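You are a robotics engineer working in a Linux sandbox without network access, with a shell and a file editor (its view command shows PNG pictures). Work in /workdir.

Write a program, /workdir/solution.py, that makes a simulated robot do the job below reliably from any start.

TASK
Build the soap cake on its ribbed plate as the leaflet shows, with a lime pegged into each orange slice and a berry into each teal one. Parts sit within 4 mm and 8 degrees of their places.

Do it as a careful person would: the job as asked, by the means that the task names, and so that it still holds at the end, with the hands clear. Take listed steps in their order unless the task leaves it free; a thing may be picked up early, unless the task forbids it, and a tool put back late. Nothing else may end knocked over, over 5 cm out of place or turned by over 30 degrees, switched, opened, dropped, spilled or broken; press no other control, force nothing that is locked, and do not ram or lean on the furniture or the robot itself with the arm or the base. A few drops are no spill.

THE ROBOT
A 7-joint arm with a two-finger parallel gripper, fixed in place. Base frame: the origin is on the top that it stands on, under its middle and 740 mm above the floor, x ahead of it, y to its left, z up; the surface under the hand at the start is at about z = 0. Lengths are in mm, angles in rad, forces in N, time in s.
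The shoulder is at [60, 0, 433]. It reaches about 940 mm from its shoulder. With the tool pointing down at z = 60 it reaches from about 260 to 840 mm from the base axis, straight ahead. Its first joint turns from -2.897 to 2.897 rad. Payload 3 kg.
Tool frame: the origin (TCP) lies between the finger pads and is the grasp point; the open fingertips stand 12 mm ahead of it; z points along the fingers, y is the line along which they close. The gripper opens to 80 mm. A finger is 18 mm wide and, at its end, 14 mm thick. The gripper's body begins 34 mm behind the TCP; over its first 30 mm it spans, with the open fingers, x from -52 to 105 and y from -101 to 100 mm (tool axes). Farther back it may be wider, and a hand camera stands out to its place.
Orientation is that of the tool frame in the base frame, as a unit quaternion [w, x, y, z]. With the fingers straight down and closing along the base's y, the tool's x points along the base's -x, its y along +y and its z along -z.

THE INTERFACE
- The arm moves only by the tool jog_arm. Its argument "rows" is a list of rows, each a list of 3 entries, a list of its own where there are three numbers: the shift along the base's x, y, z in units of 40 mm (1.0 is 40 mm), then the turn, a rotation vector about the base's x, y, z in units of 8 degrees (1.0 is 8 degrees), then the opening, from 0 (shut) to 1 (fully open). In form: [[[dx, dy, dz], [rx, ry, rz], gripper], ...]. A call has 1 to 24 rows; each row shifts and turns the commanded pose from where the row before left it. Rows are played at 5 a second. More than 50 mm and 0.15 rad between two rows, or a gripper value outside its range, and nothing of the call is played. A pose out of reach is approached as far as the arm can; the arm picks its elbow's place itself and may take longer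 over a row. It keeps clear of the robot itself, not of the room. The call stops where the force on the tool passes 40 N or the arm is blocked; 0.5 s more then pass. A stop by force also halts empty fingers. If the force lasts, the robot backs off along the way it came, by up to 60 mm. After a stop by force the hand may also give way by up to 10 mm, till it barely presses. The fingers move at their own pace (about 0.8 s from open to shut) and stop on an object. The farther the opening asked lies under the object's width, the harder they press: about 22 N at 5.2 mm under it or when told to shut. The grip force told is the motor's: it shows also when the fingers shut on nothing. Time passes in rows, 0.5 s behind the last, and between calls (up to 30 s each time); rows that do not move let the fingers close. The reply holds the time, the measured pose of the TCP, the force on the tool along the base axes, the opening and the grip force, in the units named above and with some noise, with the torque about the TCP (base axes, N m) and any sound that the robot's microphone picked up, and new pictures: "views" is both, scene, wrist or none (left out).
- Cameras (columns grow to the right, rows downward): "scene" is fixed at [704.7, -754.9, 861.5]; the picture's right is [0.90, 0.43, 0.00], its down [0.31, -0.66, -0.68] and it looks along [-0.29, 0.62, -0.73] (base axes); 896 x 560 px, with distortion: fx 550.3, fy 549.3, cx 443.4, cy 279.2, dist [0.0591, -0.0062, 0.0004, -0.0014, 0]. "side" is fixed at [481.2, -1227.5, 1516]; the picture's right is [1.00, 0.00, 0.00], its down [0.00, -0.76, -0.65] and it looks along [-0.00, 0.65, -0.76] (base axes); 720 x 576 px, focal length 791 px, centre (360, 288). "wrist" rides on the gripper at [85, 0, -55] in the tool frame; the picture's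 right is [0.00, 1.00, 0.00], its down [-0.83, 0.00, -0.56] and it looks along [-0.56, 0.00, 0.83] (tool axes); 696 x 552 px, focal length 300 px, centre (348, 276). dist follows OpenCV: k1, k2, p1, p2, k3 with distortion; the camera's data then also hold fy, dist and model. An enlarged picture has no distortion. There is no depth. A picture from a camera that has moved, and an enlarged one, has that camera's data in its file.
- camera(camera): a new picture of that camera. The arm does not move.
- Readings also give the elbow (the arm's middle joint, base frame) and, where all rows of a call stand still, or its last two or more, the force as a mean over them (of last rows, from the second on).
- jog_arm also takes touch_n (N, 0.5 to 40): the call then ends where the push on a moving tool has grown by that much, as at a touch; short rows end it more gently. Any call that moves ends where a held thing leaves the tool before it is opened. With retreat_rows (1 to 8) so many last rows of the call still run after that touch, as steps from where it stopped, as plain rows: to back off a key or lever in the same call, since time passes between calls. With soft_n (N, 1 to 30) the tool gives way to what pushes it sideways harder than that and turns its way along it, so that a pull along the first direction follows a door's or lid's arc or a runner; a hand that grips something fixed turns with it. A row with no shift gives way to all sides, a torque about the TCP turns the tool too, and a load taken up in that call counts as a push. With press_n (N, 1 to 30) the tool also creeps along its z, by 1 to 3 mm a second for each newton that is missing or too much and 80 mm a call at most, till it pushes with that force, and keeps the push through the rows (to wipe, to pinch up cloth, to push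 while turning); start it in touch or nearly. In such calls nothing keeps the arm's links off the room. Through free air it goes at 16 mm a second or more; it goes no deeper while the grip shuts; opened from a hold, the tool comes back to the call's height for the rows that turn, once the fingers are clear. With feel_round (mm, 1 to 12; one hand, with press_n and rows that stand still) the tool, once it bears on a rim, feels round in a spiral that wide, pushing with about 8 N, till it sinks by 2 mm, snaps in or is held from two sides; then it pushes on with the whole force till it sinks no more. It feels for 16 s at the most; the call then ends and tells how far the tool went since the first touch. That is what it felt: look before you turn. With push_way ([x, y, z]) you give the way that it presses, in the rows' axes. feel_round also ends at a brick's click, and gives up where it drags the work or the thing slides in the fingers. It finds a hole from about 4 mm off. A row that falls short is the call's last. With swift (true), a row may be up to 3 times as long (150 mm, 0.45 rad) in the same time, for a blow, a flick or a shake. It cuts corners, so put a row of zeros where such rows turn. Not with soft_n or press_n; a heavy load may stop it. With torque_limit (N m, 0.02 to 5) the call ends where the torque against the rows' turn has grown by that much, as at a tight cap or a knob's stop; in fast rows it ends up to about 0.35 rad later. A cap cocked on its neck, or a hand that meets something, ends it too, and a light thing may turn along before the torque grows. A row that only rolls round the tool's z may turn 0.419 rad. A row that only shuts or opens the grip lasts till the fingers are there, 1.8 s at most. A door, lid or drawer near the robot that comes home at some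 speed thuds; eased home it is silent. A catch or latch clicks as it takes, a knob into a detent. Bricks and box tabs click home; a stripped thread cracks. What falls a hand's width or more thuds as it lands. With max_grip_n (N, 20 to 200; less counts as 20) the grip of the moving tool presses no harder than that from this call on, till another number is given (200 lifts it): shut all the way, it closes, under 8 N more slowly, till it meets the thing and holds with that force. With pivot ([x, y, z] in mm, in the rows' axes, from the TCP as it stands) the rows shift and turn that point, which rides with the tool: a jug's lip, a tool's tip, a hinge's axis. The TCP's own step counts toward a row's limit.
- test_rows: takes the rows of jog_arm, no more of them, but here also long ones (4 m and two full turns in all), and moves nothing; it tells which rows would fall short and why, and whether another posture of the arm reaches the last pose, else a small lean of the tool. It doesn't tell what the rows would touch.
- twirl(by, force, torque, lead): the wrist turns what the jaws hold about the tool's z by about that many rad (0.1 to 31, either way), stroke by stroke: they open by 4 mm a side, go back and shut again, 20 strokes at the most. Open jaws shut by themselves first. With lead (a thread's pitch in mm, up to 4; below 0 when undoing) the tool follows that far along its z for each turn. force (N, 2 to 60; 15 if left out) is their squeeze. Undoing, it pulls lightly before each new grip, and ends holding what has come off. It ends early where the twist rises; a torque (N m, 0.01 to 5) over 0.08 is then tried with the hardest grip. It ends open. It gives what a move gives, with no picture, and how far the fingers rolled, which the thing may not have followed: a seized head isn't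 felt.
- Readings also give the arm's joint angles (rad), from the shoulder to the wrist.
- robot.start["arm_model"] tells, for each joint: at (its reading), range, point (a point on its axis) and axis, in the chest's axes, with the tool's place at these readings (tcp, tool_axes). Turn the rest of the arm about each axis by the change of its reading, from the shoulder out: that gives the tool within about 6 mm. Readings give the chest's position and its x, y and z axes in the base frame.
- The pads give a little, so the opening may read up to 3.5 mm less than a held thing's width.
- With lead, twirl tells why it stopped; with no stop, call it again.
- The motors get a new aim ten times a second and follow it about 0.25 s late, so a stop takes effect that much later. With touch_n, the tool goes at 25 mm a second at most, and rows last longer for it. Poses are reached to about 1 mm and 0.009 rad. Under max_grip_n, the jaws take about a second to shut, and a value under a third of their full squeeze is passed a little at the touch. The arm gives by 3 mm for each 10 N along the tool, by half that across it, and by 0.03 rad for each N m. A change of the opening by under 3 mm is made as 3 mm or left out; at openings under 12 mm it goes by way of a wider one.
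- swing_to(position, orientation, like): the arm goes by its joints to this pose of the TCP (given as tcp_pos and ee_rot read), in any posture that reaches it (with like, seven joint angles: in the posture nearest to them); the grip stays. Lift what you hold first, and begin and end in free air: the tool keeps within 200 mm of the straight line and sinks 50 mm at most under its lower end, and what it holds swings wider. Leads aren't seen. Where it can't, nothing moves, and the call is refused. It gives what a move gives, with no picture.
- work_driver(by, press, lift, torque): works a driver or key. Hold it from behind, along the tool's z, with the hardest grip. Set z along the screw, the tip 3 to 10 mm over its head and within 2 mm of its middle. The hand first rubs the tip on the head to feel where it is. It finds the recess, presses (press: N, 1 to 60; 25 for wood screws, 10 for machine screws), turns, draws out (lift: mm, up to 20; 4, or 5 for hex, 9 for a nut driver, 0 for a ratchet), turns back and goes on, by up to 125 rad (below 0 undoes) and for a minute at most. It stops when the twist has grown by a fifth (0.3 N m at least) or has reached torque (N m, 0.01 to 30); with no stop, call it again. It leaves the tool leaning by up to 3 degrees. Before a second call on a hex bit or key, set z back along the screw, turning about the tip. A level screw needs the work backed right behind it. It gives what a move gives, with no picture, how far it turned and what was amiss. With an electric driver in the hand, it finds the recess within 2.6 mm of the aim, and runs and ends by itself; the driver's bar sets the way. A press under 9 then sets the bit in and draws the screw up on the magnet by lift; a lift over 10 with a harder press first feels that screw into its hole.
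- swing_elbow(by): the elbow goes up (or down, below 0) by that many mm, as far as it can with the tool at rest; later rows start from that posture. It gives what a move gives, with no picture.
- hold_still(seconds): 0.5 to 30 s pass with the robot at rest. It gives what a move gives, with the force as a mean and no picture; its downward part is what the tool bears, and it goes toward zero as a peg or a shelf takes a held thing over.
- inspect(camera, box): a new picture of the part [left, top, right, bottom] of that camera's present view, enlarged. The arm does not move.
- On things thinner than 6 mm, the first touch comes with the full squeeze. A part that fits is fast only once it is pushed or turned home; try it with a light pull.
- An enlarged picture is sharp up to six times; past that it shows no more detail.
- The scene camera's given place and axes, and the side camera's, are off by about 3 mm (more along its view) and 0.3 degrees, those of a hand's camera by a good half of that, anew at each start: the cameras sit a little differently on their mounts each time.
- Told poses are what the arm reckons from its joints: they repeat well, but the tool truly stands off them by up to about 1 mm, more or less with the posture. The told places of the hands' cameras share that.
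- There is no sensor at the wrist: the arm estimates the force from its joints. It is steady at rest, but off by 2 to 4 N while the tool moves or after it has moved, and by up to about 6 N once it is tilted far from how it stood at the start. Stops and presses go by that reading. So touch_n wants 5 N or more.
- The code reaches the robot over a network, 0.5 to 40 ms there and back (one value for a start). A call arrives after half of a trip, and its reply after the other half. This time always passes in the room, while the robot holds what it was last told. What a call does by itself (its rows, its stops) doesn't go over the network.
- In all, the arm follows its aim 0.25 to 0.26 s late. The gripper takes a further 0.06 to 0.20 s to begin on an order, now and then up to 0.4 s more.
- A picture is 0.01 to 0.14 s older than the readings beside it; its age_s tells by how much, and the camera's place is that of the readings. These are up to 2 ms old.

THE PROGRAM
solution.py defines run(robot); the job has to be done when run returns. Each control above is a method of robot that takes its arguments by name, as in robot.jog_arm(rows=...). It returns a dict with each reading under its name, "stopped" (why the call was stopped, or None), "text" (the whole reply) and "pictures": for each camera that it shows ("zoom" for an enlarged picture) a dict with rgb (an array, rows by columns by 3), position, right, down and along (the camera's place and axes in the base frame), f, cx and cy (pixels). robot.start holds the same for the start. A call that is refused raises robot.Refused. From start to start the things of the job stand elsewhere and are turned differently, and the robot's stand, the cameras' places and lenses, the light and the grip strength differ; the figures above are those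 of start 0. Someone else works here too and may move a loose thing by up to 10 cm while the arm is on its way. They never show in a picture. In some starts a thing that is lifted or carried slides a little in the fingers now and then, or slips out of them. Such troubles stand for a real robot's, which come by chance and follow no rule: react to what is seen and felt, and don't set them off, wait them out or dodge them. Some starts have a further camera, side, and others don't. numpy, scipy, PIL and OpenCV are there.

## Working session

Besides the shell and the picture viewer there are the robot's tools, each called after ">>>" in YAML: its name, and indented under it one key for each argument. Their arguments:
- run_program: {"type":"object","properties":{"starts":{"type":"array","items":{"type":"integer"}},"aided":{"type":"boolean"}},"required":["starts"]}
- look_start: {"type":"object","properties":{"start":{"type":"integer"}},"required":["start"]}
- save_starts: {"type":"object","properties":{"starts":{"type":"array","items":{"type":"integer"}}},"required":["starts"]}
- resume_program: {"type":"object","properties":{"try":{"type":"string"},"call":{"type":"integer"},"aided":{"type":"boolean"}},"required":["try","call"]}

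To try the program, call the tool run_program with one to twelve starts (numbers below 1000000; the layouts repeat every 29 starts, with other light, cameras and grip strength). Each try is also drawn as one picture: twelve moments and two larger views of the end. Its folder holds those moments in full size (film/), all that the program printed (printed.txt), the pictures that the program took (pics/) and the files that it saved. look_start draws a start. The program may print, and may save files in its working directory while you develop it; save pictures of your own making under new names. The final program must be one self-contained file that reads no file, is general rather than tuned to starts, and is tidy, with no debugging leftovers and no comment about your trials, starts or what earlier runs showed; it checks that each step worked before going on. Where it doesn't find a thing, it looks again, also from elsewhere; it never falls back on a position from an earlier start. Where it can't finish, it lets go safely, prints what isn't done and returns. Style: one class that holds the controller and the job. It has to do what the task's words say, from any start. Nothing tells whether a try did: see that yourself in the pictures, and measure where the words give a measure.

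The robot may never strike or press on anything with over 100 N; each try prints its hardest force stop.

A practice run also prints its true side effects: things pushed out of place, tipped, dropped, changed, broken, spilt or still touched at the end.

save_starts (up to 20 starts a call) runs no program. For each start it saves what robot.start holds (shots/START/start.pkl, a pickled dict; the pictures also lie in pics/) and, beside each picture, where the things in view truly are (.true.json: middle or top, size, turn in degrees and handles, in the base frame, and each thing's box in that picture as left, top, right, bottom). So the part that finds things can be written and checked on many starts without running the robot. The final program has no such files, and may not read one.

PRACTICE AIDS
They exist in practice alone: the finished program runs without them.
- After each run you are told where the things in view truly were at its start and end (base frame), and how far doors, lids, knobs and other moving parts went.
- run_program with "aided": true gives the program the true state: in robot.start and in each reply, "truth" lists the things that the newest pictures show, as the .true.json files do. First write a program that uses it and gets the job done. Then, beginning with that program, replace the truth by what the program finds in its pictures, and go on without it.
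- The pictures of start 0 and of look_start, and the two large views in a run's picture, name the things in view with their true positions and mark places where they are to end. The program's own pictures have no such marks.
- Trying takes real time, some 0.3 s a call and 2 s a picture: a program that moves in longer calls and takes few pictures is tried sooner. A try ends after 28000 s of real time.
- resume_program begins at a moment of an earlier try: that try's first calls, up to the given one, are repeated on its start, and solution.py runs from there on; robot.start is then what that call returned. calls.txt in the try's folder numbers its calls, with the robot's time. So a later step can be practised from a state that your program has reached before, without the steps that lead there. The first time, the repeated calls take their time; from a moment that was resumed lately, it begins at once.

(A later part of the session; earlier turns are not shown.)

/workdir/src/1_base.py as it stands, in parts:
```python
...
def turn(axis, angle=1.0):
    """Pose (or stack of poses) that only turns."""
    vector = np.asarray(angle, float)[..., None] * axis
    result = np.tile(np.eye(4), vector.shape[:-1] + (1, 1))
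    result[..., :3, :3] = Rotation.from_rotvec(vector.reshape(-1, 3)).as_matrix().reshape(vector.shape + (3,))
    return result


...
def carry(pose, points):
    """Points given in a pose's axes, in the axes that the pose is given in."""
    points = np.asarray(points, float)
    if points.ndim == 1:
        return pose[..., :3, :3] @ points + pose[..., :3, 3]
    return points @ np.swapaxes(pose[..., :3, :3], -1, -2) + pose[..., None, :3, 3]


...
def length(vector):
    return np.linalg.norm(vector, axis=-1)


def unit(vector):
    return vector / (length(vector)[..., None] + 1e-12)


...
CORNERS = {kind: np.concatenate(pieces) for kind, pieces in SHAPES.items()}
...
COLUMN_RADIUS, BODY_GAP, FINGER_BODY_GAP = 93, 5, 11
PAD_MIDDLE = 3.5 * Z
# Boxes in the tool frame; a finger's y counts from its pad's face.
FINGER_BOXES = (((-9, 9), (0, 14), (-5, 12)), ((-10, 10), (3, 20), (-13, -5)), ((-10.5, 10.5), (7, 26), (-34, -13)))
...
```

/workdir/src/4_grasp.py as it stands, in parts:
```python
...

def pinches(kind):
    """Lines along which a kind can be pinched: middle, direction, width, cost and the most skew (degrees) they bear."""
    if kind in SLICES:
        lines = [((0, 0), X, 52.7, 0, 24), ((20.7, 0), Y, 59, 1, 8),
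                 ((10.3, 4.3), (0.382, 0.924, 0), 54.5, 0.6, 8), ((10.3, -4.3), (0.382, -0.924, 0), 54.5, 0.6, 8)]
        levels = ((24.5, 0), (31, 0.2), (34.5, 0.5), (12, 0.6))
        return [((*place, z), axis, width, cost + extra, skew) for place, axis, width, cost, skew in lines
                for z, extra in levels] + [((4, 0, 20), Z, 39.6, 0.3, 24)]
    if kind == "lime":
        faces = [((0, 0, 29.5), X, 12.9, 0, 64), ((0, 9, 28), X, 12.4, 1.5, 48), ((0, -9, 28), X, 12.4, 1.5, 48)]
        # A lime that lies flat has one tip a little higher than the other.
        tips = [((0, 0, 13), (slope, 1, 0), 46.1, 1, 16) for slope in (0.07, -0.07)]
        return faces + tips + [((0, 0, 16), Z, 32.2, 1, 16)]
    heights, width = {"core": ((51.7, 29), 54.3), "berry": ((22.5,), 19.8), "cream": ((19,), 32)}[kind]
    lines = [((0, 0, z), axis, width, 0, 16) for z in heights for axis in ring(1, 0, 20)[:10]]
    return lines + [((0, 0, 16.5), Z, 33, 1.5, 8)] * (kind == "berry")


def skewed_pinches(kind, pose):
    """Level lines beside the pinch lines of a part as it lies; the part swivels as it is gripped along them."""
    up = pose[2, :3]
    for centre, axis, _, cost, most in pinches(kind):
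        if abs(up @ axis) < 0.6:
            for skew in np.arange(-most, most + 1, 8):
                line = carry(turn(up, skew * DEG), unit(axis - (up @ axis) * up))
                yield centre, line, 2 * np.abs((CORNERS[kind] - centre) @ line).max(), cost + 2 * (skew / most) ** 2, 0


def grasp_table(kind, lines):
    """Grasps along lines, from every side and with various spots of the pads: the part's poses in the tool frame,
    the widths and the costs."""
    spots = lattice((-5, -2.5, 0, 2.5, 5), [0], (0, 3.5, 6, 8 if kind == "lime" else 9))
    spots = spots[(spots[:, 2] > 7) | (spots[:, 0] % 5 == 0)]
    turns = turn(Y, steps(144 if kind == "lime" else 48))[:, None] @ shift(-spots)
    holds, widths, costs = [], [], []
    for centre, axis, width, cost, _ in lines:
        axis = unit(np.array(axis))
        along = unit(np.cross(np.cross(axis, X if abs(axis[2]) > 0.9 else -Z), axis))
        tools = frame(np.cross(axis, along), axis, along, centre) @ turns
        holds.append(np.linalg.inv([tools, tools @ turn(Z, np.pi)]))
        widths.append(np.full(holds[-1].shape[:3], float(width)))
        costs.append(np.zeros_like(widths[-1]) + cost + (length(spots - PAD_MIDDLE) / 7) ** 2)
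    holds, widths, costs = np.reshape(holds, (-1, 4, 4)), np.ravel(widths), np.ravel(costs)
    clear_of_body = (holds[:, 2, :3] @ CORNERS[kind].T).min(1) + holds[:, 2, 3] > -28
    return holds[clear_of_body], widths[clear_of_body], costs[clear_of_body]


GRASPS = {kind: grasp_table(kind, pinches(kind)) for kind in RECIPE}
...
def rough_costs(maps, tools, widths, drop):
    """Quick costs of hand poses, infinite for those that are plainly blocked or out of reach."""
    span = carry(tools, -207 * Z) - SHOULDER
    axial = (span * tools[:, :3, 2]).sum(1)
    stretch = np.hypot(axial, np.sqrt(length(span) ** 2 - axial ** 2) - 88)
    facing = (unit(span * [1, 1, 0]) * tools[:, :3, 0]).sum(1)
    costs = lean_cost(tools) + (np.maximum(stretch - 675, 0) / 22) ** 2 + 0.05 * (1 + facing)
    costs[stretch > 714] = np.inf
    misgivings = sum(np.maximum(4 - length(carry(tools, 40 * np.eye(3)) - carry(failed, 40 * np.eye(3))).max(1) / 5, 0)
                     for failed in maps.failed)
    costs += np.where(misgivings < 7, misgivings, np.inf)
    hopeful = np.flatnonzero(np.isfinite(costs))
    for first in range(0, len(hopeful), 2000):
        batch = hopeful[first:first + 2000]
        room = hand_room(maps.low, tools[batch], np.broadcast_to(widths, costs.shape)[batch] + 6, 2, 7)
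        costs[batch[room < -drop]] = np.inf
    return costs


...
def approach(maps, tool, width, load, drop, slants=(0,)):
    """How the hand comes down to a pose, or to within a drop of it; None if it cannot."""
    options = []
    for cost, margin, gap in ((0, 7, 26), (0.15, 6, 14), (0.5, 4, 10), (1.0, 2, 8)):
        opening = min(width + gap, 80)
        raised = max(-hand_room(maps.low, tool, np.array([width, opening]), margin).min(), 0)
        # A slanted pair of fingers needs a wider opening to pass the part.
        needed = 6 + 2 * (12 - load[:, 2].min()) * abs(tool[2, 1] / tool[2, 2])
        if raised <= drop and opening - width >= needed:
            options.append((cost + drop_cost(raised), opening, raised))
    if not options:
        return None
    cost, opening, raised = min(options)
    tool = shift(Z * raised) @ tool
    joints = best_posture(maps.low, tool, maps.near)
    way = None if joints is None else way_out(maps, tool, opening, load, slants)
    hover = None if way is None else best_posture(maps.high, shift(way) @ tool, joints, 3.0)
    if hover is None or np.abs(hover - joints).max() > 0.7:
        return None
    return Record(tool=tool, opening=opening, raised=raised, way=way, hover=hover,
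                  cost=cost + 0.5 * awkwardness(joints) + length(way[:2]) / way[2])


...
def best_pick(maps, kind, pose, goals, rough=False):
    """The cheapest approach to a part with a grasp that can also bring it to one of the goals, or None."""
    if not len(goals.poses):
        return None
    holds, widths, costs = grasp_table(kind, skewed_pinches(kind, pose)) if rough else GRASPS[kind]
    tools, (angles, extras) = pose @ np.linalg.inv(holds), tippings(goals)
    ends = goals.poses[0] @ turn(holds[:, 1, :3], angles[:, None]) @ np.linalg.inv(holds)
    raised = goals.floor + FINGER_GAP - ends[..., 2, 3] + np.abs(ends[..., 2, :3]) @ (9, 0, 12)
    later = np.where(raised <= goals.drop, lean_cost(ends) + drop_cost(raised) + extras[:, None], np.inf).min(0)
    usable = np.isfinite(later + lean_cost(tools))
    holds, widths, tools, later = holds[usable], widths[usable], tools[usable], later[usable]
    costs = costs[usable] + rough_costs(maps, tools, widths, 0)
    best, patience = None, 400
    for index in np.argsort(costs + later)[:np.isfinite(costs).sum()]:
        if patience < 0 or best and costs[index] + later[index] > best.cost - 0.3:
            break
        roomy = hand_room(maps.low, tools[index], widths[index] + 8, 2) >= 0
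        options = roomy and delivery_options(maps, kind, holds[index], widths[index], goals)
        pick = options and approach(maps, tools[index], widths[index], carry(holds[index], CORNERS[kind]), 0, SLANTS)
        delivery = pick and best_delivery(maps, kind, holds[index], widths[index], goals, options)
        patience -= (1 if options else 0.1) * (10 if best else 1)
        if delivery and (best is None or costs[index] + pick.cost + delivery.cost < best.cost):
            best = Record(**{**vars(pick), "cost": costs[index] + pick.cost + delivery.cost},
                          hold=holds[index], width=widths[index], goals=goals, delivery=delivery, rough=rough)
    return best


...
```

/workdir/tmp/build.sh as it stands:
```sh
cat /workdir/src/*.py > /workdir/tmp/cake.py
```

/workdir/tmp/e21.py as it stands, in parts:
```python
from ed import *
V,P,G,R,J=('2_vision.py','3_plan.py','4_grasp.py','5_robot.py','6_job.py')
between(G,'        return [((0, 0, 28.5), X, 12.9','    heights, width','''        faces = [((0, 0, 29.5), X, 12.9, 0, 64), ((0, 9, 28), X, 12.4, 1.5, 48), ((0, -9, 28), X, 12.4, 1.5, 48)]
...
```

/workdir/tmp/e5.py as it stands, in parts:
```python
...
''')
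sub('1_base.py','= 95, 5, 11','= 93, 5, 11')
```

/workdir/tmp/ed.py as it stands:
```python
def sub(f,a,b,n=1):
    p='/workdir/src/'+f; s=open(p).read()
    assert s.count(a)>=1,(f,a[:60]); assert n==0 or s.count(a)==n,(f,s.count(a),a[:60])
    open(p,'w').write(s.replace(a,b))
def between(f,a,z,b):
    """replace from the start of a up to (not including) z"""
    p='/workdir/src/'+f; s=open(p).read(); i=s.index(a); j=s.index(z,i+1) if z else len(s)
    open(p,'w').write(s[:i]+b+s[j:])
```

```bash
cd /workdir/tmp && cat > e22.py <<'EOF'
from ed import *
V,P,G,R,J=('2_vision.py','3_plan.py','4_grasp.py','5_robot.py','6_job.py')
between(G,'        # A lime that lies flat has one tip','    heights, width','''        # From tip to tip or to the rind beside it, or from peg to rind; a lime that lies flat is not quite level.
        axes = [(slope, 1, skew) for slope in (0, 0.07, -0.07) for skew in (0, 0.2, -0.2, 0.4, -0.4)]
        axes += [(slope, 0, 1) for slope in (0, 0.1, -0.1)]
        spans = [(unit(np.array(axis)), extremes(kind, axis)) for axis in axes]
        return faces + [(ends.mean(0), axis, (ends[1] - ends[0]) @ axis, 1 + 6 * abs(axis[1] * axis[2]), 0)
                        for axis, ends in spans]
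''')
sub(G,'''def pinches(kind):''','''def extremes(kind, axis):
    """The two spots of a part that lie farthest out along an axis."""
    along = CORNERS[kind] @ axis
    return np.array([CORNERS[kind][side * along > (side * along).max() - 0.3].mean(0) for side in (-1, 1)])


def pinches(kind):''')
sub(G,'if abs(up @ axis) < 0.6:','if most and abs(up @ axis) < 0.6:')
between(G,'        holds.append(np.linalg.inv([tools','    clear_of_body','''        options = np.linalg.inv([tools, tools @ turn(Z, np.pi)]).reshape(-1, 4, 4)
        if kind == "lime" and not bears_skew:
            options = options[(np.abs(carry(options, extremes(kind, axis))[..., ::2]) < PAD_REACH).all((1, 2))]
        holds.append(options)
        widths.append(np.full(len(options), float(width)))
        costs.append(cost + (length(carry(options, centre) - PAD_MIDDLE) / 7) ** 2)
    holds, widths, costs = map(np.concatenate, (holds, widths, costs))
''')
sub(G,'for centre, axis, width, cost, _ in lines:','for centre, axis, width, cost, bears_skew in lines:')
sub(G,'cost + 2 * (skew / most) ** 2, 0','cost + 2 * (skew / most) ** 2, most')
sub('1_base.py','PAD_MIDDLE = 3.5 * Z\n','PAD_MIDDLE, PAD_REACH = 3.5 * Z, (6.7, 9.8)\n')
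sub(G,'(0.5, 4, 10), (1.0, 2, 8)):','(0.5, 4, 10), (1.0, 2, 8), (2.0, 1, 6)):')
sub(G,'needed = 6 + 2 *','needed = 5 + 2 *')
sub(G,'[batch] + 6, 2, 7)','[batch] + 6, 1, 7)')
sub(G,'widths[index] + 8, 2) >= 0','widths[index] + 6, 1) >= 0')
sub(G,'''    holds, widths, costs = grasp_table(kind, skewed_pinches(kind, pose)) if rough else GRASPS[kind]
''','''    holds, widths, costs = grasp_table(kind, lines) if rough else GRASPS[kind]
''')
sub(G,'''    if not len(goals.poses):
        return None
''','''    lines = list(skewed_pinches(kind, pose))
    if not len(goals.poses) or rough and not lines:
        return None
''')
EOF
python e22.py && sh build.sh && python -c "
import time;t=time.time()
from st import *
print(time.time()-t,{k:len(v[0]) for k,v in GRASPS.items()})
for l in pinches('lime')[3:]: print(np.round(l[0],1),np.round(l[1],2),round(l[2],1),round(l[3],1))
" | head -24; (python sim.py 18 4 13 > a.log 2>&1 & python sim.py 19 16 21 > b.log 2>&1; wait; cat a.log b.log)
```

```text
0.4890406131744385 {'orange': 13078, 'teal': 13078, 'core': 11680, 'lime': 54030, 'berry': 14784, 'cream': 13440}
[ 0.   0.  14.1] [0. 1. 0.] 45.8 1.0
[-0.  -0.4 14.8] [0.   0.98 0.2 ] 45.4 2.2
[ 0.   0.4 14.8] [ 0.    0.98 -0.2 ] 45.4 2.2
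[ 0.  -0.7 15.9] [0.   0.93 0.37] 43.9 3.1
[ 0.   0.7 15.9] [ 0.    0.93 -0.37] 43.9 3.1
[-0.   0.  13.8] [0.07 1.   0.  ] 45.8 1.0
[ 0.2 -0.3 14.7] [0.07 0.98 0.2 ] 45.3 2.1
[-0.2  0.3 14.7] [ 0.07  0.98 -0.2 ] 45.3 2.1
[ 0.3 -0.8 16.1] [0.06 0.93 0.37] 43.8 3.1
[-0.3  0.8 16.1] [ 0.06  0.93 -0.37] 43.8 3.1
[ 0.   0.  13.8] [-0.07  1.    0.  ] 45.8 1.0
[-0.2 -0.3 14.7] [-0.07  0.98  0.2 ] 45.3 2.1
[ 0.2  0.3 14.7] [-0.07  0.98 -0.2 ] 45.3 2.1
[-0.3 -0.8 16.1] [-0.06  0.93  0.37] 43.8 3.1
[ 0.3  0.8 16.1] [-0.06  0.93 -0.37] 43.8 3.1
[-0.   0.  16.1] [0. 0. 1.] 32.0 1.0
[ 1.3  0.  15.9] [0.1 0.  1. ] 31.9 1.0
[-1.3  0.  15.9] [-0.1  0.   1. ] 31.9 1.0
   teal [787 400  23] t13 c6.1 w53/79 [lean 33 cam -33 sl -5] -> cake t0 [lean 45 cam -45] up 0.0 1s
   lime [ 455 -159   17] t95 c2.1 w46/56 [lean 2 cam 2] -> [560 271] t94 [lean 2 cam 2] up 0.0 7s
   lime [571 282  17] t94 c6.2 w46/72 [lean 12 cam -11] -> cake t5 [lean 78 cam 77] up 3.6 1s
   lime [ 157 -125   26] t0 c4.9 w46/72 [lean 35 cam 35] -> cake t5 [lean 30 cam 30] up 5.3 2s
18 moves 21 left 0 24 s
   FAIL no grasp for any lime part [(array([224., -71.,  15.]), 96)] 3s
   missing lime
4 moves 19 left 0 24 s
   lime [438 -37  16] t96 c3.6 w45/71 [lean 2 cam 1 sl 1] -> [581 297] t94 [lean 7 cam 2 sl -7] up 2.8 11s
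   lime [570 286  17] t94 c6.1 w46/72 [lean 12 cam -11] -> cake t5 [lean 78 cam 77] up 3.6 1s
   lime [180   6  16] t0 c5.4 ROUGH w14/20 [lean 55 cam 55] -> [570 286] t0 [lean 55 cam 55] up 0.0 12s
13 moves 21 left 0 37 s
   FAIL no grasp for any lime part [(array([471., -77.,  17.]), 92)] 2s
   missing lime
19 moves 19 left 0 21 s
   lime [195 -40  25] t0 c2.9 ROUGH w31/57 [lean 42 cam 42] -> [571 281] t0 [lean 42 cam 42] up 0.0 12s
16 moves 19 left 0 28 s
   orange [840 332  25] t20 c6.0 w54/80 [lean 40 cam 36 sl 14] -> cake t0 [lean 53 cam 53] up 0.0 0s
   lime [ 471 -131   15] t100 c1.8 w46/60 [lean 5 cam 5] -> [580 296] t94 [lean 11 cam 11] up 0.0 6s
   lime [569 285  17] t94 c6.1 w46/72 [lean 12 cam -11] -> cake t5 [lean 78 cam 77] up 3.6 1s
   lime [ 505 -144   25] t0 c4.4 w46/54 [lean 23 cam 23] -> cake t0 [lean 23 cam 23] up 5.2 4s
   FAIL no grasp for any lime part [(array([245.,  61.,   9.]), 85), (array([167., -37.,  17.]), 0)] 12s
   missing lime
   missing lime
   berry [404  -5  27] t179 c4.1 w20/34 [lean 22 cam -22] -> [557 297] t97 [lean 60 cam 61] up 0.2 3s
21 moves 23 left 0 40 s
```

```bash
cd /workdir && ls && ls tmp src && sh tmp/build.sh && wc -l src/*.py tmp/cake.py && cat tmp/wrap_run.py && cat tmp/dev_run.py
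```

```text
pics
runs
shots
solution.py
src
src_015
src_017
start0
tmp
src:
1_base.py
2_vision.py
3_plan.py
4_grasp.py
5_robot.py
6_job.py
9_run.py

tmp:
__pycache__
a.log
a1.py
a10.py
a2.py
a3.py
a4.py
a5.py
a6.py
a7.py
a8.py
a9.py
an_probe.py
an_probe2.py
an_ref.py
b.log
build.sh
bundle.py
cake.py
cal.py
cal0.pkl
cal1.pkl
cal12.pkl
cal17.pkl
cal2.pkl
cal2.py
cal21.pkl
cal22.pkl
cal24.pkl
cal25.pkl
cal27.pkl
cal28.pkl
cal6.pkl
cal7.pkl
dbg.py
dev_probe.py
dev_probe2.py
dev_run.py
dev_survey.py
dev_watch.py
e1.py
e2.py
e20.py
e21.py
e22.py
e3.py
e4.py
e5.py
e6.py
ed.py
ev.py
ev2.py
ev3.py
geo.py
he3.npy
he_all.pkl
kin.py
leaf.py
lg.py
m0.png
m1.png
m2.png
mot.py
p1.py
p2.py
p3.py
p4.py
p5.py
p6.py
p7.py
pads.pkl
probe2.pkl
s1.txt
s2.txt
shapefit.py
sheet.py
sim.py
src_013
st.py
stand.py
state0.pkl
state1.pkl
state12.pkl
state17.pkl
state2.pkl
state21.pkl
state24.pkl
state6.pkl
state7.pkl
t_plate.py
truth.py
vis.py
wrap_run.py
   276 src/1_base.py
   433 src/2_vision.py
   138 src/3_plan.py
   253 src/4_grasp.py
   243 src/5_robot.py
   330 src/6_job.py
     3 src/9_run.py
  1676 tmp/cake.py
  3352 total
import sys; sys.path.insert(0,'/workdir/tmp')
from dev_run import run
"""dev wrapper: runs cake.CakeBuilder with a log (log.txt), overlays (dbg/) and state pickles"""
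import sys,os,time,pickle,traceback,builtins,importlib.util
import numpy as np
def make(robot,opts):
    src=open('/workdir/tmp/cake.py').read(); open('cake_used.py','w').write(src)
    import types; cake=types.ModuleType('cake'); exec(compile(src,'cake_used.py','exec'),cake.__dict__); sys.modules['cake']=cake
    g=cake.__dict__; cv2=cake.cv2; R=cake.Record
    np.set_printoptions(precision=1,suppress=True,linewidth=250)
    os.makedirs('dbg',exist_ok=True); LOG=open('log.txt','w'); N=[0]; SET=[]; B=[]
    def log(*a):
        print(f"{B[0].reading['t']:6.0f}",*a,file=LOG,flush=True)
    def pr(*a):
        log('###',*a); SET.append(' '.join(map(str,a)))
    g['print']=pr
    def slim(v): return R(**{**vars(v),'masks':{},'outlines':{},'image':cv2.imencode('.jpg',v.image,[1,97,cv2.IMWRITE_JPEG_SAMPLING_FACTOR,cv2.IMWRITE_JPEG_SAMPLING_FACTOR_444])[1]})
    def save(tag,**d):
        N[0]+=1; pickle.dump(d,open(f'dbg/{N[0]:03d}_{tag}.pkl','wb')); return f'#{N[0]}'
    def desc(T): return f"{T[:3,3].round()} lean {180-np.degrees(cake.tilt(T)):.0f} cam {np.degrees(np.arcsin(np.clip(T[2,0],-1,1))):.0f} sl {np.degrees(np.arcsin(T[2,1])):.0f}"
    def pdesc(k,T): return f"{k} {cake.middle(k,T)} t{np.degrees(cake.tilt(T)):.0f} h{np.degrees(np.arctan2(T[1,0],T[0,0])):.0f}"
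    of,oh,orec=cake.fit,cake.locate_hole,cake.recognise; inner=[0]
    def fit(views,kind,pose,info,slack=6.0):
        r=of(views,kind,pose,info,slack)
        if not inner[0]:
            who=sys._getframe(1).f_code.co_name; who=sys._getframe(2).f_code.co_name if who in('fit_closely','<genexpr>','<listcomp>') else who
            A=views[0].tool[:3,:3] if who=='check_load' else np.eye(3)
            log('  fit',who,kind,save(who,views=[slim(v) for v in views],kind=kind,before=pose,after=r[0],info=info,slack=slack),'d',A.T@(cake.middle(kind,r[0])-cake.middle(kind,pose)),'r',A.T@np.degrees(cake.turn_between(pose,r[0])),f'sup {r[1]:.2f}')
        return r
    def rec(views,kind,place):
        inner[0]+=1
        try: r=orec(views,kind,place)
        finally: inner[0]-=1
        log('  rec',pdesc(kind,r[0]),f'sup {r[1]:.2f} n{len(views)}',save('rec',views=[slim(v) for v in views],kind=kind,place=place,before=r[0],after=r[0])); return r
    def hole(views,place,doubt):
        r=oh(views,place,doubt); log('  hole',sys._getframe(1).f_code.co_name,save('hole',views=[slim(v) for v in views],place=place,found=r),None if r is None else r-place); return r
    ohand=cake.fit_in_hand
    def hand(view,kind,pose):
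        inner[0]+=1
        try: r=ohand(view,kind,pose); sup=of([view],kind,r,np.eye(6)*1e6,1.0)[1]
        finally: inner[0]-=1
        A=view.tool[:3,:3]
        log('  fit check_load',kind,save('hand',views=[slim(view)],kind=kind,before=pose,after=r),'d',A.T@(cake.middle(kind,r)-cake.middle(kind,pose)),'r',A.T@np.degrees(cake.turn_between(pose,r)),f'sup {sup:.2f}'); return r
    g['fit'],g['locate_hole'],g['recognise'],g['fit_in_hand']=fit,hole,rec,hand
    class Dev(cake.CakeBuilder):
        def state(s): return dict(plate=s.plate,mat=s.mat,leaflet=s.leaflet,furniture=R(origin=s.furniture.origin,height=cv2.imencode('.png',np.round(s.furniture.height*10).astype(np.uint16))[1],grown={}),parts=s.parts,slots=s.slots,gains=s.gains,correction=s.correction,mount=s.mount,failed=s.failed,joints=s.joints)
        def survey(s):
            super().survey(); log('survey',len(s.parts),'plate',s.plate[:2,3],'corr',s.correction[:3,3],'gains',s.gains)
        def next_pick(s):
            tag=save('state',**s.state()); t=time.time(); part,p=super().next_pick()
            log('PICK',pdesc(part.kind,part.pose),f"cost {p.cost:.1f} {'ROUGH ' if p.rough else ''}w{p.width:.0f}/{p.opening:.0f}",desc(p.tool),f'way {p.way[:2].round()}' if p.way[:2].any() else '','->',p.delivery.goal[:3,3].round(),f't{np.degrees(cake.tilt(p.delivery.goal)):.0f} l{180-np.degrees(cake.tilt(p.delivery.tool)):.0f} {time.time()-t:.0f}s',tag,'call',CALLS[0]); return part,p
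        def set_grip(s,o):
            super().set_grip(o)
            if o==0: log('  closed',s.reading['width'],s.reading['gripper_force'])
        def descend(s,tool,st,*a):
            r=super().descend(tool,st,*a); log('  descend',desc(tool) if sys._getframe(1).f_code.co_name!='pick' else '',f'to {st[-1][0]:.1f} short {r:.1f} err',(s.tool[:2,3]-tool[:2,3]),f"{np.degrees(cake.length(cake.turn_between(tool,s.tool))):.1f}deg F",np.array(s.reading['force']),'STOP' if s.reading['stopped'] else ''); return r
        def search(s,place):
            log('SEARCH',place.round(),{k:s.missing(k) for k in cake.RECIPE if s.missing(k)}); super().search(place)
        def inspect(s):
            log('INSPECT'); return super().inspect()
        def step(s):
            if opts.get('until') and opts['until'](s) or time.time()-T0>opts.get('limit',2700) and not s.load:
                if s.slots: log('CUT',save('state',**s.state()),len(s.empty_slots()))
                SET.append('CUT'); return True
            return super().step()
    CALLS=[0]; T0=time.time()
    class Rob:
        def __getattr__(s,n):
            a=getattr(robot,n)
            if n in('start','Refused'): return a
            def f(**k):
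                CALLS[0]+=1
                try: r=a(**k)
                except robot.Refused as e: log('  REFUSED',n,str(e)[:60],B[0].joints.round(2).tolist(),np.round(k.get('like',0),2).tolist()); raise
                if r.get('stopped') and not(n=='jog_arm' and k.get('touch_n') and 'touch' in r['stopped']): log('  stopped',n,r['stopped'][:200],r.get('force'))
                if n=='test_rows' and 'would fall short' in r['text']: log('  test_rows',r['text'][:300])
                return r
            return f
    b=Dev(Rob()); B.append(b); return b,cake,log,SET
def run(robot,**opts):
    t0=time.time(); b,cake,log,SET=make(robot,opts)
    try:
        if opts.get('prepare'): opts['prepare'](b,cake,log)
        b.build()
    except Exception:
        log(traceback.format_exc()); print(traceback.format_exc()[-400:])
    print(f"{time.time()-t0:.0f}s",len(SET)-1,'setbacks;','CUT' if 'CUT' in SET else SET[-1][:150] if SET else '')
```

```bash
cd /workdir && cat src/1_base.py src/3_plan.py
```

```text
"""Builds the soap cake: slices round the plate, the core in the middle, limes, berries and cream pegged on top.

The hand camera finds every part by fitting its known shape to coloured outlines. Grasps and moves are
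planned against a height map of the table. Lengths are in mm, angles in rad, poses are 4 x 4 matrices.
"""
from contextlib import suppress
from itertools import chain
from types import SimpleNamespace as Record

import cv2
import numpy as np
from scipy.optimize import least_squares
from scipy.spatial import ConvexHull
from scipy.spatial.transform import Rotation

X, Y, Z = np.eye(3)
DEG = np.pi / 180


# ---------------------------------------------------------------- geometry

def shift(vector):
    """Pose (or stack of poses) that only moves."""
    vector = np.asarray(vector, float)
    result = np.tile(np.eye(4), vector.shape[:-1] + (1, 1))
    result[..., :3, 3] = vector
    return result


def turn(axis, angle=1.0):
    """Pose (or stack of poses) that only turns."""
    vector = np.asarray(angle, float)[..., None] * axis
    result = np.tile(np.eye(4), vector.shape[:-1] + (1, 1))
    result[..., :3, :3] = Rotation.from_rotvec(vector.reshape(-1, 3)).as_matrix().reshape(vector.shape + (3,))
    return result


def frame(x, y, z, origin):
    result = shift(origin)
    u, _, v = np.linalg.svd(np.array([x, y, z], float).T)
    result[:3, :3] = u @ v
    return result


def carry(pose, points):
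    """Points given in a pose's axes, in the axes that the pose is given in."""
    points = np.asarray(points, float)
    if points.ndim == 1:
        return pose[..., :3, :3] @ points + pose[..., :3, 3]
    return points @ np.swapaxes(pose[..., :3, :3], -1, -2) + pose[..., None, :3, 3]


def turn_between(start, end):
    return Rotation.from_matrix(end[:3, :3] @ start[:3, :3].T).as_rotvec()


def tilt(pose):
    return np.arccos(np.clip(pose[..., 2, 2], -1, 1))


def length(vector):
    return np.linalg.norm(vector, axis=-1)


def unit(vector):
    return vector / (length(vector)[..., None] + 1e-12)


def steps(count):
    return np.arange(count) * 2 * np.pi / count


def ring(radius, z, count):
    return np.c_[radius * np.cos(steps(count)), radius * np.sin(steps(count)), np.full(count, z)]


def lathe(profile, count=24):
    return np.concatenate([ring(radius, z, count) for radius, z in profile])


def lattice(*axes):
    return np.stack(np.meshgrid(*axes, indexing="ij"), -1).reshape(-1, len(axes)).astype(float)


def skin(box, spacing):
    """Points on the faces of a box, given as its ranges along x, y and z."""
    points = lattice(*[np.linspace(low, high, int(np.ceil((high - low) / spacing)) + 1) for low, high in box])
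    return points[(np.isclose(points, points.min(0)) | np.isclose(points, points.max(0))).any(1)]


# ---------------------------------------------------------------- the things

MAT_SIZE, MAT_TOP = (836, 330), 9.0
BOARD_SIZE, BOARD_TOP = (205, 162), 25.0
PLATE_FLOOR, RIB_TOP = 25.0, 27.7
SLICE_HEIGHT, SLICE_RADIUS, SLICE_HOLE = 40.0, 56.0, 2.6
CORE_HEIGHT, CORE_RADIUS = 57.7, 27.15
PEG_LENGTH, HOLE_RADIUS = 12.0, 3.7
RECIPE = ("orange", "teal", "core", "lime", "berry", "cream")
SLICES, TOPPINGS, ROUND = ("orange", "teal"), ("lime", "berry", "cream"), ("core", "berry", "cream")


def slice_shape():
    angles = np.linspace(-1, 1, 9) * np.arcsin(29.5 / 80.5)
    rim = np.r_[[[-26.4, -10.05], [-26.4, 10.05]], np.c_[80.5 * np.cos(angles) - 54.25, 80.5 * np.sin(angles)]]
    return [np.concatenate([np.c_[rim, np.full(len(rim), z)] for z in (0.2, SLICE_HEIGHT - 0.2)])]


def lime_shape():
    a = np.linspace(0, np.pi, 21)
    faces = [np.c_[side * (0.1 + 6.35 * np.sin(a) ** 1.16), 23.05 * np.cos(a), 12.6 + height * np.sin(a)]
             for side, height in ((-1, 19.05), (0, 19.65), (1, 19.05))]
    return [np.concatenate(faces), lathe([(7.2, 12.4), (7.2, 14.3)], 16), peg_shape(2.75)]


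def peg_shape(radius):
    return lathe([(radius - 0.8, 0.1), (radius, 1.3), (radius, 13)], 12)


# A shape is a list of convex pieces. Its origin is under its middle; a slice's x points to its wide end.
SHAPES = {
    "orange": slice_shape(),
    "teal": slice_shape(),
    "core": [lathe([(CORE_RADIUS, 0.2), (CORE_RADIUS, CORE_HEIGHT - 0.2)], 48)],
    "lime": lime_shape(),
    "berry": [lathe([(4.7, 11.6), (7.4, 13.1), (9.6, 15.6), (9.9, 19.6), (9.9, 24.1), (9.2, 28.1), (5.5, 33.1)]),
              peg_shape(2.5)],
    "cream": [lathe([(13.3, 12), (15.3, 14), (16.5, 17), (16.4, 21), (12.7, 29), (0.5, 43)]), peg_shape(2.7)],
    "plate": [lathe([(93.8, 27.1), (93.8, 29.3)], 64)],
}
CORNERS = {kind: np.concatenate(pieces) for kind, pieces in SHAPES.items()}
MIDDLE = {kind: (points.min(0) + points.max(0)) / 2 for kind, points in CORNERS.items()}
REACH = {kind: length(CORNERS[kind] - MIDDLE[kind]).max() for kind in SHAPES}
HOLES = {"orange": (SLICE_HOLE, 0, SLICE_HEIGHT), "teal": (SLICE_HOLE, 0, SLICE_HEIGHT), "core": (0, 0, CORE_HEIGHT)}
# The ways in which a kind can rest on a flat top, upright first.
SLICE_RESTS = [np.eye(4), turn(Y, 90 * DEG), turn(Y, -90 * DEG), turn(X, 90 * DEG) @ turn(Z, 22.5 * DEG)]
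RESTS = {
    "orange": SLICE_RESTS,
    "teal": SLICE_RESTS,
    "core": [np.eye(4), turn(Y, 90 * DEG)],
    "lime": [np.eye(4), turn(Y, 94 * DEG) @ turn(Z, 4 * DEG), turn(Y, 125 * DEG), turn(Y, np.pi)],
    "berry": [np.eye(4), turn(Y, 65 * DEG), turn(Y, 90 * DEG), turn(Y, np.pi)],
    "cream": [np.eye(4), turn(Y, 48 * DEG), turn(Y, 128 * DEG)],
}
# Hue from and to (degrees), saturation from and to, least brightness; after white balance.
COLOURS = {
    "orange": (24, 42, 0.57, 1.1, 0.12),
    "teal": (158, 186, 0.36, 1.1, 0.07),
    "core": (325, 372, 0.17, 0.46, 0.2),
    "lime": (88, 148, 0.27, 1.1, 0.1),
    "berry": (335, 370, 0.47, 1.1, 0.08),
    "cream": (15, 75, 0.08, 0.34, 0.15),
    "wood": (24, 44, 0.24, 0.57, 0.2),
    "plate": (0, 360, -1, 0.15, 0.5),
}


def middle(kind, pose):
    return carry(pose, MIDDLE[kind])


def turned_in_place(kind, pose, vector):
    return shift(middle(kind, pose)) @ turn(vector) @ shift(-middle(kind, pose)) @ pose


def besides(things, others):
    return [thing for thing in things if all(thing is not other for other in others)]


def distance_between(kind, one, other):
    """The farthest that any point of a part moves from one pose to the other."""
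    return length(carry(one, CORNERS[kind]) - carry(other, CORNERS[kind])).max()


# ---------------------------------------------------------------- the robot

SHOULDER = np.array([60.0, 0, 433])
# The joints' ranges, cut down so that the arm does not lean far back, fold right up or flip its wrist.
LIMITS = np.array([[-2.862, 2.862], [-0.95, 1.727], [-2.862, 2.862], [0.105, 3.0],
                   [-1.65, 1.65], [-0.575, 3.124], [-3.647, 2.076]])
# The robot stands on a slab that overhangs its foot.
STAND_BOXES = np.array([((-197, 148), (-128, 215), (65, 98)), ((-182, 133), (-113, 200), (0, 65))])
COLUMN_RADIUS, BODY_GAP, FINGER_BODY_GAP = 93, 5, 11
PAD_MIDDLE, PAD_REACH = 3.5 * Z, (6.7, 9.8)
# Boxes in the tool frame; a finger's y counts from its pad's face.
FINGER_BOXES = (((-9, 9), (0, 14), (-5, 12)), ((-10, 10), (3, 20), (-13, -5)), ((-10.5, 10.5), (7, 26), (-34, -13)))
BODY_BOXES = (((-19, 19), (-102, 102), (-50, -34)), ((-27, 27), (-102, 102), (-105, -50)),
              ((-52, -20), (-16, 16), (-80, -42)), ((76, 108), (-13, 13), (-79, -46)),
              ((25, 80), (-8, 8), (-98, -64)), ((-42, 42), (-88, 105), (-160, -105)))
WRIST_BALLS = (((0, 0, 0), 62), ((0, 75, 0), 55), ((0, -75, 0), 55), ((-88, 0, 0), 58), ((-88, 0, 50), 50))
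FINGER_SKIN = np.concatenate([skin(box, 4.5) for box in FINGER_BOXES])
BODY_SKIN = np.concatenate([skin(box, 14) for box in BODY_BOXES])
BOWL = lathe([(np.cos(a), -np.sin(a)) for a in np.arange(0, 91, 15) * DEG], 20)


def finger_points(opening, stride=1):
    one = FINGER_SKIN[::stride] + Y * np.asarray(opening)[..., None, None] / 2
    return np.concatenate([one, one * [1, -1, 1]], -2)


def upright_axes(tool):
    """Axes with z up and y along the line on which the fingers close."""
    return frame(np.cross(tool[:3, 1], Z), tool[:3, 1], Z, (0, 0, 0))


def hand_points(width, load):
    """The hand and the points of its load, in the tool frame."""
    return np.concatenate([BODY_SKIN, finger_points(width, 3), np.reshape(load, (-1, 3))])


def arm_frames(joints):
    """The frames of the elbow, the wrist and the tool at these joint angles."""
    q = np.moveaxis(np.asarray(joints, float), -1, 0)
    elbow = shift(SHOULDER) @ turn(Z, q[0]) @ turn(Y, q[1]) @ turn(Z, q[2]) @ shift([82.5, 0, 316]) @ turn(Y, q[3])
    wrist = elbow @ shift([-82.5, 0, 384]) @ turn(Z, q[4]) @ turn(Y, q[5])
    return elbow, wrist, wrist @ shift([-88, 0, 207]) @ turn(Z, q[6])


def arm_points(joints):
    """The undersides of balls that wrap the forearm and the wrist."""
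    elbow, wrist, _ = arm_frames(joints)
    balls = [(carry(wrist, centre), radius) for centre, radius in WRIST_BALLS]
    balls += [(carry(elbow, (-82.5, 0, z)), 85) for z in (60, 170, 280)]
    return np.concatenate([centre[..., None, :] + radius * BOWL for centre, radius in balls], -2)


def column_distance(points):
    return np.hypot(length(points[..., :2] - SHOULDER[:2]), np.maximum(points[..., 2] - SHOULDER[2], 0))


def body_room(points):
    """How far, up to 40 mm, the nearest of the points (the last axis but one) lies from the robot's own body."""
    room, near = np.full(points.shape[:-1], 40.0), points[..., 0] < SHOULDER[0] + COLUMN_RADIUS + 40
    points = points[near]
    room[near] = np.min([np.where(points[:, 2] > STAND_BOXES[0, 2, 1], column_distance(points) - COLUMN_RADIUS, 40)]
                        + [length(points - np.clip(points, *box.T)) for box in STAND_BOXES], 0)
    return np.minimum(room.min(-1), 40)


def hand_body_room(tools, opening, stride=1):
    """How much farther the hand stays from the robot's own body than it has to."""
    return np.minimum(body_room(carry(tools, finger_points(opening, stride))) - FINGER_BODY_GAP,
                      body_room(carry(tools, BODY_SKIN[::2 * stride - 1])) - BODY_GAP)


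def postures(tool):
    """Joint angles that reach a tool pose, for many settings of the last joint."""
    q7 = np.linspace(LIMITS[6, 0], LIMITS[6, 1], 300)
    wrist = tool @ turn(Z, -q7) @ shift([88, 0, -207])
    span = np.einsum("nji,nj->ni", wrist[:, :3, :3], wrist[:, :3, 3] - SHOULDER)
    upper, lower = np.hypot(82.5, 316), np.hypot(82.5, 384)
    bend = ((span ** 2).sum(1) - upper ** 2 - lower ** 2) / (2 * upper * lower)
    q4 = np.arccos(np.clip(bend, -1, 1)) + np.arctan2(82.5, 316) + np.arctan2(82.5, 384)
    across, along = 82.5 * np.cos(q4) - 316 * np.sin(q4) - 82.5, 82.5 * np.sin(q4) + 316 * np.cos(q4) + 384
    sine = -span[:, 1] / across
    valid = (np.abs(bend) < 0.9995) & (np.abs(sine) < 1)
    if not valid.any():
        return np.empty((0, 7))
    q7, wrist, span, q4, across, along, sine = (a[valid] for a in (q7, wrist, span, q4, across, along, sine))
    q5 = np.arcsin(sine)
    q6 = np.arctan2(across * np.cos(q5), along) - np.arctan2(span[:, 0], span[:, 2])
    q6 = (q6 + 1.8) % (2 * np.pi) - 1.8
    top = wrist @ turn(Y, -q6) @ turn(Z, -q5) @ turn(Y, -q4)
    found = np.concatenate([np.c_[np.arctan2(side * top[:, 1, 2], side * top[:, 0, 2]), side * tilt(top),
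                                  np.arctan2(side * top[:, 2, 1], -side * top[:, 2, 0]), q4, q5, q6, q7]
                            for side in (1, -1)])
    return found[((found > LIMITS[:, 0] + 0.04) & (found < LIMITS[:, 1] - 0.04)).all(1)]


def awkwardness(joints):
    """Low for postures with the elbow up, the wrist straight and every joint away from its limits."""
    room = np.minimum(joints - LIMITS[:, 0], LIMITS[:, 1] - joints)
    return (0.5 * joints[..., 2] ** 2 + 0.15 * joints[..., 4] ** 2 + 20 * (np.maximum(0, 0.3 - room) ** 2).sum(-1)
            + 8 * np.maximum(0, 0.9 - joints[..., 3]) ** 2)


def blank_ground(centre, level):
    """A flat height map, a cell to the mm."""
    return Record(origin=np.round(centre[:2]) - 750, height=np.full((1500, 1500), level, np.float32), grown={})


def with_parts(ground, parts):
    """A copy of a height map with these parts on it."""
    ground = Record(origin=ground.origin, height=ground.height.copy(), grown={})
    for part in parts:
        for piece in SHAPES[part.kind]:
            paint(ground, carry(part.pose, piece))
    return ground


def slab(size, top):
    return lattice((-size[0] / 2, size[0] / 2), (-size[1] / 2, size[1] / 2), (0, top))


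def leaflet_pieces(views):
    """The leaflet's plane (positive in front), and pieces that wrap it and bar the wall behind it."""
    points = find_leaflet(views)
    if len(points) < 25:
        raise RuntimeError("the leaflet is not to be seen")
    centre = points.mean(0)
    normal = np.linalg.svd(points - centre, full_matrices=False)[2][2]
    normal = normal * np.sign(normal[2])
    across, front = unit(np.cross(Z, normal)), unit(normal * [1, 1, 0])
    slope = normal[2] / (normal @ front)
    foot = frame(front, across, Z, centre * [1, 1, 0] + front * slope * centre[2])
    low, high = np.percentile((points - centre) @ across, (0.5, 99.5))
    offsets, contrast = np.arange(high - LEAFLET_HALF + 15, low + LEAFLET_HALF - 15), 0
    for view in views:
        for side in (1, -1):
            edge = lattice([0], offsets + side * LEAFLET_HALF, np.arange(20, 220, 5))
            edge[:, 0] = -slope * edge[:, 2]
            inner, outer = (project(view, carry(foot, edge + Y * side * step))[0] for step in (-4, 4))
            pixels = np.array([inner, outer])
            shown = (in_picture(view, pixels) * sample(uncovered(view), pixels)).min(0)
            contrast -= (np.clip(np.diff(sample(brightness(view), pixels), axis=0)[0], -0.2, 0.2) * shown)
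    foot = foot @ shift(Y * offsets[contrast.reshape(len(offsets), -1).sum(1).argmax()] if len(offsets) else 0 * Y)
    back = -slope * LEAFLET_TOP
    sheet = [[x, y, z] for x, z in ((3, 0), (back + 3, LEAFLET_TOP), (back - 30, LEAFLET_TOP), (back - 30, 0))
             for y in (-LEAFLET_HALF - 6, LEAFLET_HALF + 6)]
    wall = lattice((back - 260, back - 60), (-900, 900), (0, 900))
    return np.r_[normal, -normal @ centre], [carry(foot, sheet), carry(foot, wall)]


def in_sight(ground, place, eye):
    """Whether nothing but the thing at a place stands between it and an eye."""
    ray = place + np.arange(45, 250, 3)[:, None] * unit(eye - place)
    return min(headroom(ground, ray, 1), body_room(ray)) > 8


def worth_a_view(spot, eye, ground):
    way = unit(eye - spot.place)
    return (length(eye - spot.place) < 480 and way[2] > 0.5 and len(spot.views) < 4 and in_sight(ground, spot.place, eye)
            and all(way @ unit(view.camera[:3, 3] - spot.place) < np.cos(14 * DEG) for view in spot.views))


def well_seen(spot):
    ways = np.array([unit(view.camera[:3, 3] - spot.place) for view in spot.views])
    return len(ways) > 2 and (ways @ ways.T).min() < np.cos(30 * DEG)


# ---------------------------------------------------------------- planning

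GRIP_FORCE = 25
LEAFLET_HALF, LEAFLET_TOP = 210, 275
TRAVEL_FLOOR, TRAVEL_GAP, TRAVEL_MARGIN = 75.0, 14.0, 12
FINGER_GAP, HOVER, TABLE_DROP, PEG_DROP = 1.0, 48.0, 3.0, 9.0
# By how much a part may lean when it is let go: lying on the mat, and with its peg in a hole.
TABLE_GIVE, PEG_GIVE = 21 * DEG, 15 * DEG
SLANTS = (0, 0.25, 0.6, 1.2)
TOUCH_FORCE, EMPTY_WIDTH = 8, 4
MOST_IDLE_STEPS = 30
# Offsets at which a part is tried in its seat: slices and the core, then toppings.
NUDGES = ([(0, 0), (0.8, 1.0), (0.8, -1.0), (-1.0, 0), (0.5, 0)],
          [(0, 0), (2, 0), (-2, 0), (0, 2), (0, -2), (4, 0), (-4, 0)])


def cake_slots(plate):
    """The eighteen places of the cake; a topping's place is the hole of its base."""
    slots = [Record(kind=SLICES[index % 2], base=None,
                    pose=plate @ turn(Z, angle) @ shift([SLICE_RADIUS, 0, PLATE_FLOOR]))
             for index, angle in enumerate(steps(8))]
    slots.append(Record(kind="core", base=None, pose=plate @ shift(Z * PLATE_FLOOR)))
    topping = {"orange": "lime", "teal": "berry", "core": "cream"}
    return slots + [Record(kind=topping[base.kind], base=base,
                           pose=base.pose @ shift(HOLES[base.kind] - Z * PEG_LENGTH) @ turn(Z, np.pi / 2))
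                    for base in slots]


def best_posture(ground, tool, near, stickiness=0.03):
    """An easy posture for a tool pose, like a given one, that keeps the arm off the height map; or None."""
    options = postures(tool)
    order = np.argsort(awkwardness(options) + stickiness * ((options - near) ** 2).sum(1))
    options = options[order[:120:6]]
    if len(options):
        arm = arm_points(options)
        clear = (headroom(ground, arm, TRAVEL_MARGIN) > 8) & (body_room(arm) > BODY_GAP)
        if clear.any():
            return options[clear.argmax()]
    return None


def way_is_clear(ground, start, goal, points):
    """Whether a swing keeps hand, load and arm over the height map; its ends may be tighter than its middle."""
    joints = np.linspace(start, goal, int(np.abs(goal - start).max() / 0.03) + 7)
    points, arm = carry(arm_frames(joints)[2], points), arm_points(joints)
    room = np.min([headroom(ground, points, TRAVEL_MARGIN), headroom(ground, arm, TRAVEL_MARGIN) + 10,
                   body_room(points) - BODY_GAP, body_room(arm) - BODY_GAP], 0)
    return room.min() > min(4, room[0] - 2, room[-1] - 2)


def clear_way(ground, start, goal, points):
    """A list of postures that leads clear from one to another, straight or by way of raised ones; or None."""
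    def raised(joints, z):
        tool = arm_frames(joints)[2]
        lifted = best_posture(ground, shift(Z * max(z - tool[2, 3], 0)) @ tool, joints, 3.0)
        return joints if lifted is None else lifted

    def homed(joints):
        place = arm_frames(joints)[2][:3, 3] - SHOULDER
        return np.array([np.arctan2(place[1], place[0]), -0.2, 0, 2.4, 0, 0.94, joints[6]])

    def candidates():
        yield [goal]
        for z in (200, 300, 400):
            ends = [raised(start, z), raised(goal, z)]
            yield from ([ends[0], goal], [ends[1], goal], ends + [goal])
        yield [raised(start, 300), homed(start), homed(goal), raised(goal, 300), goal]

    for way in candidates():
        if all(way_is_clear(ground, a, b, points) for a, b in zip([start] + way, way)):
            return way
    return None
```

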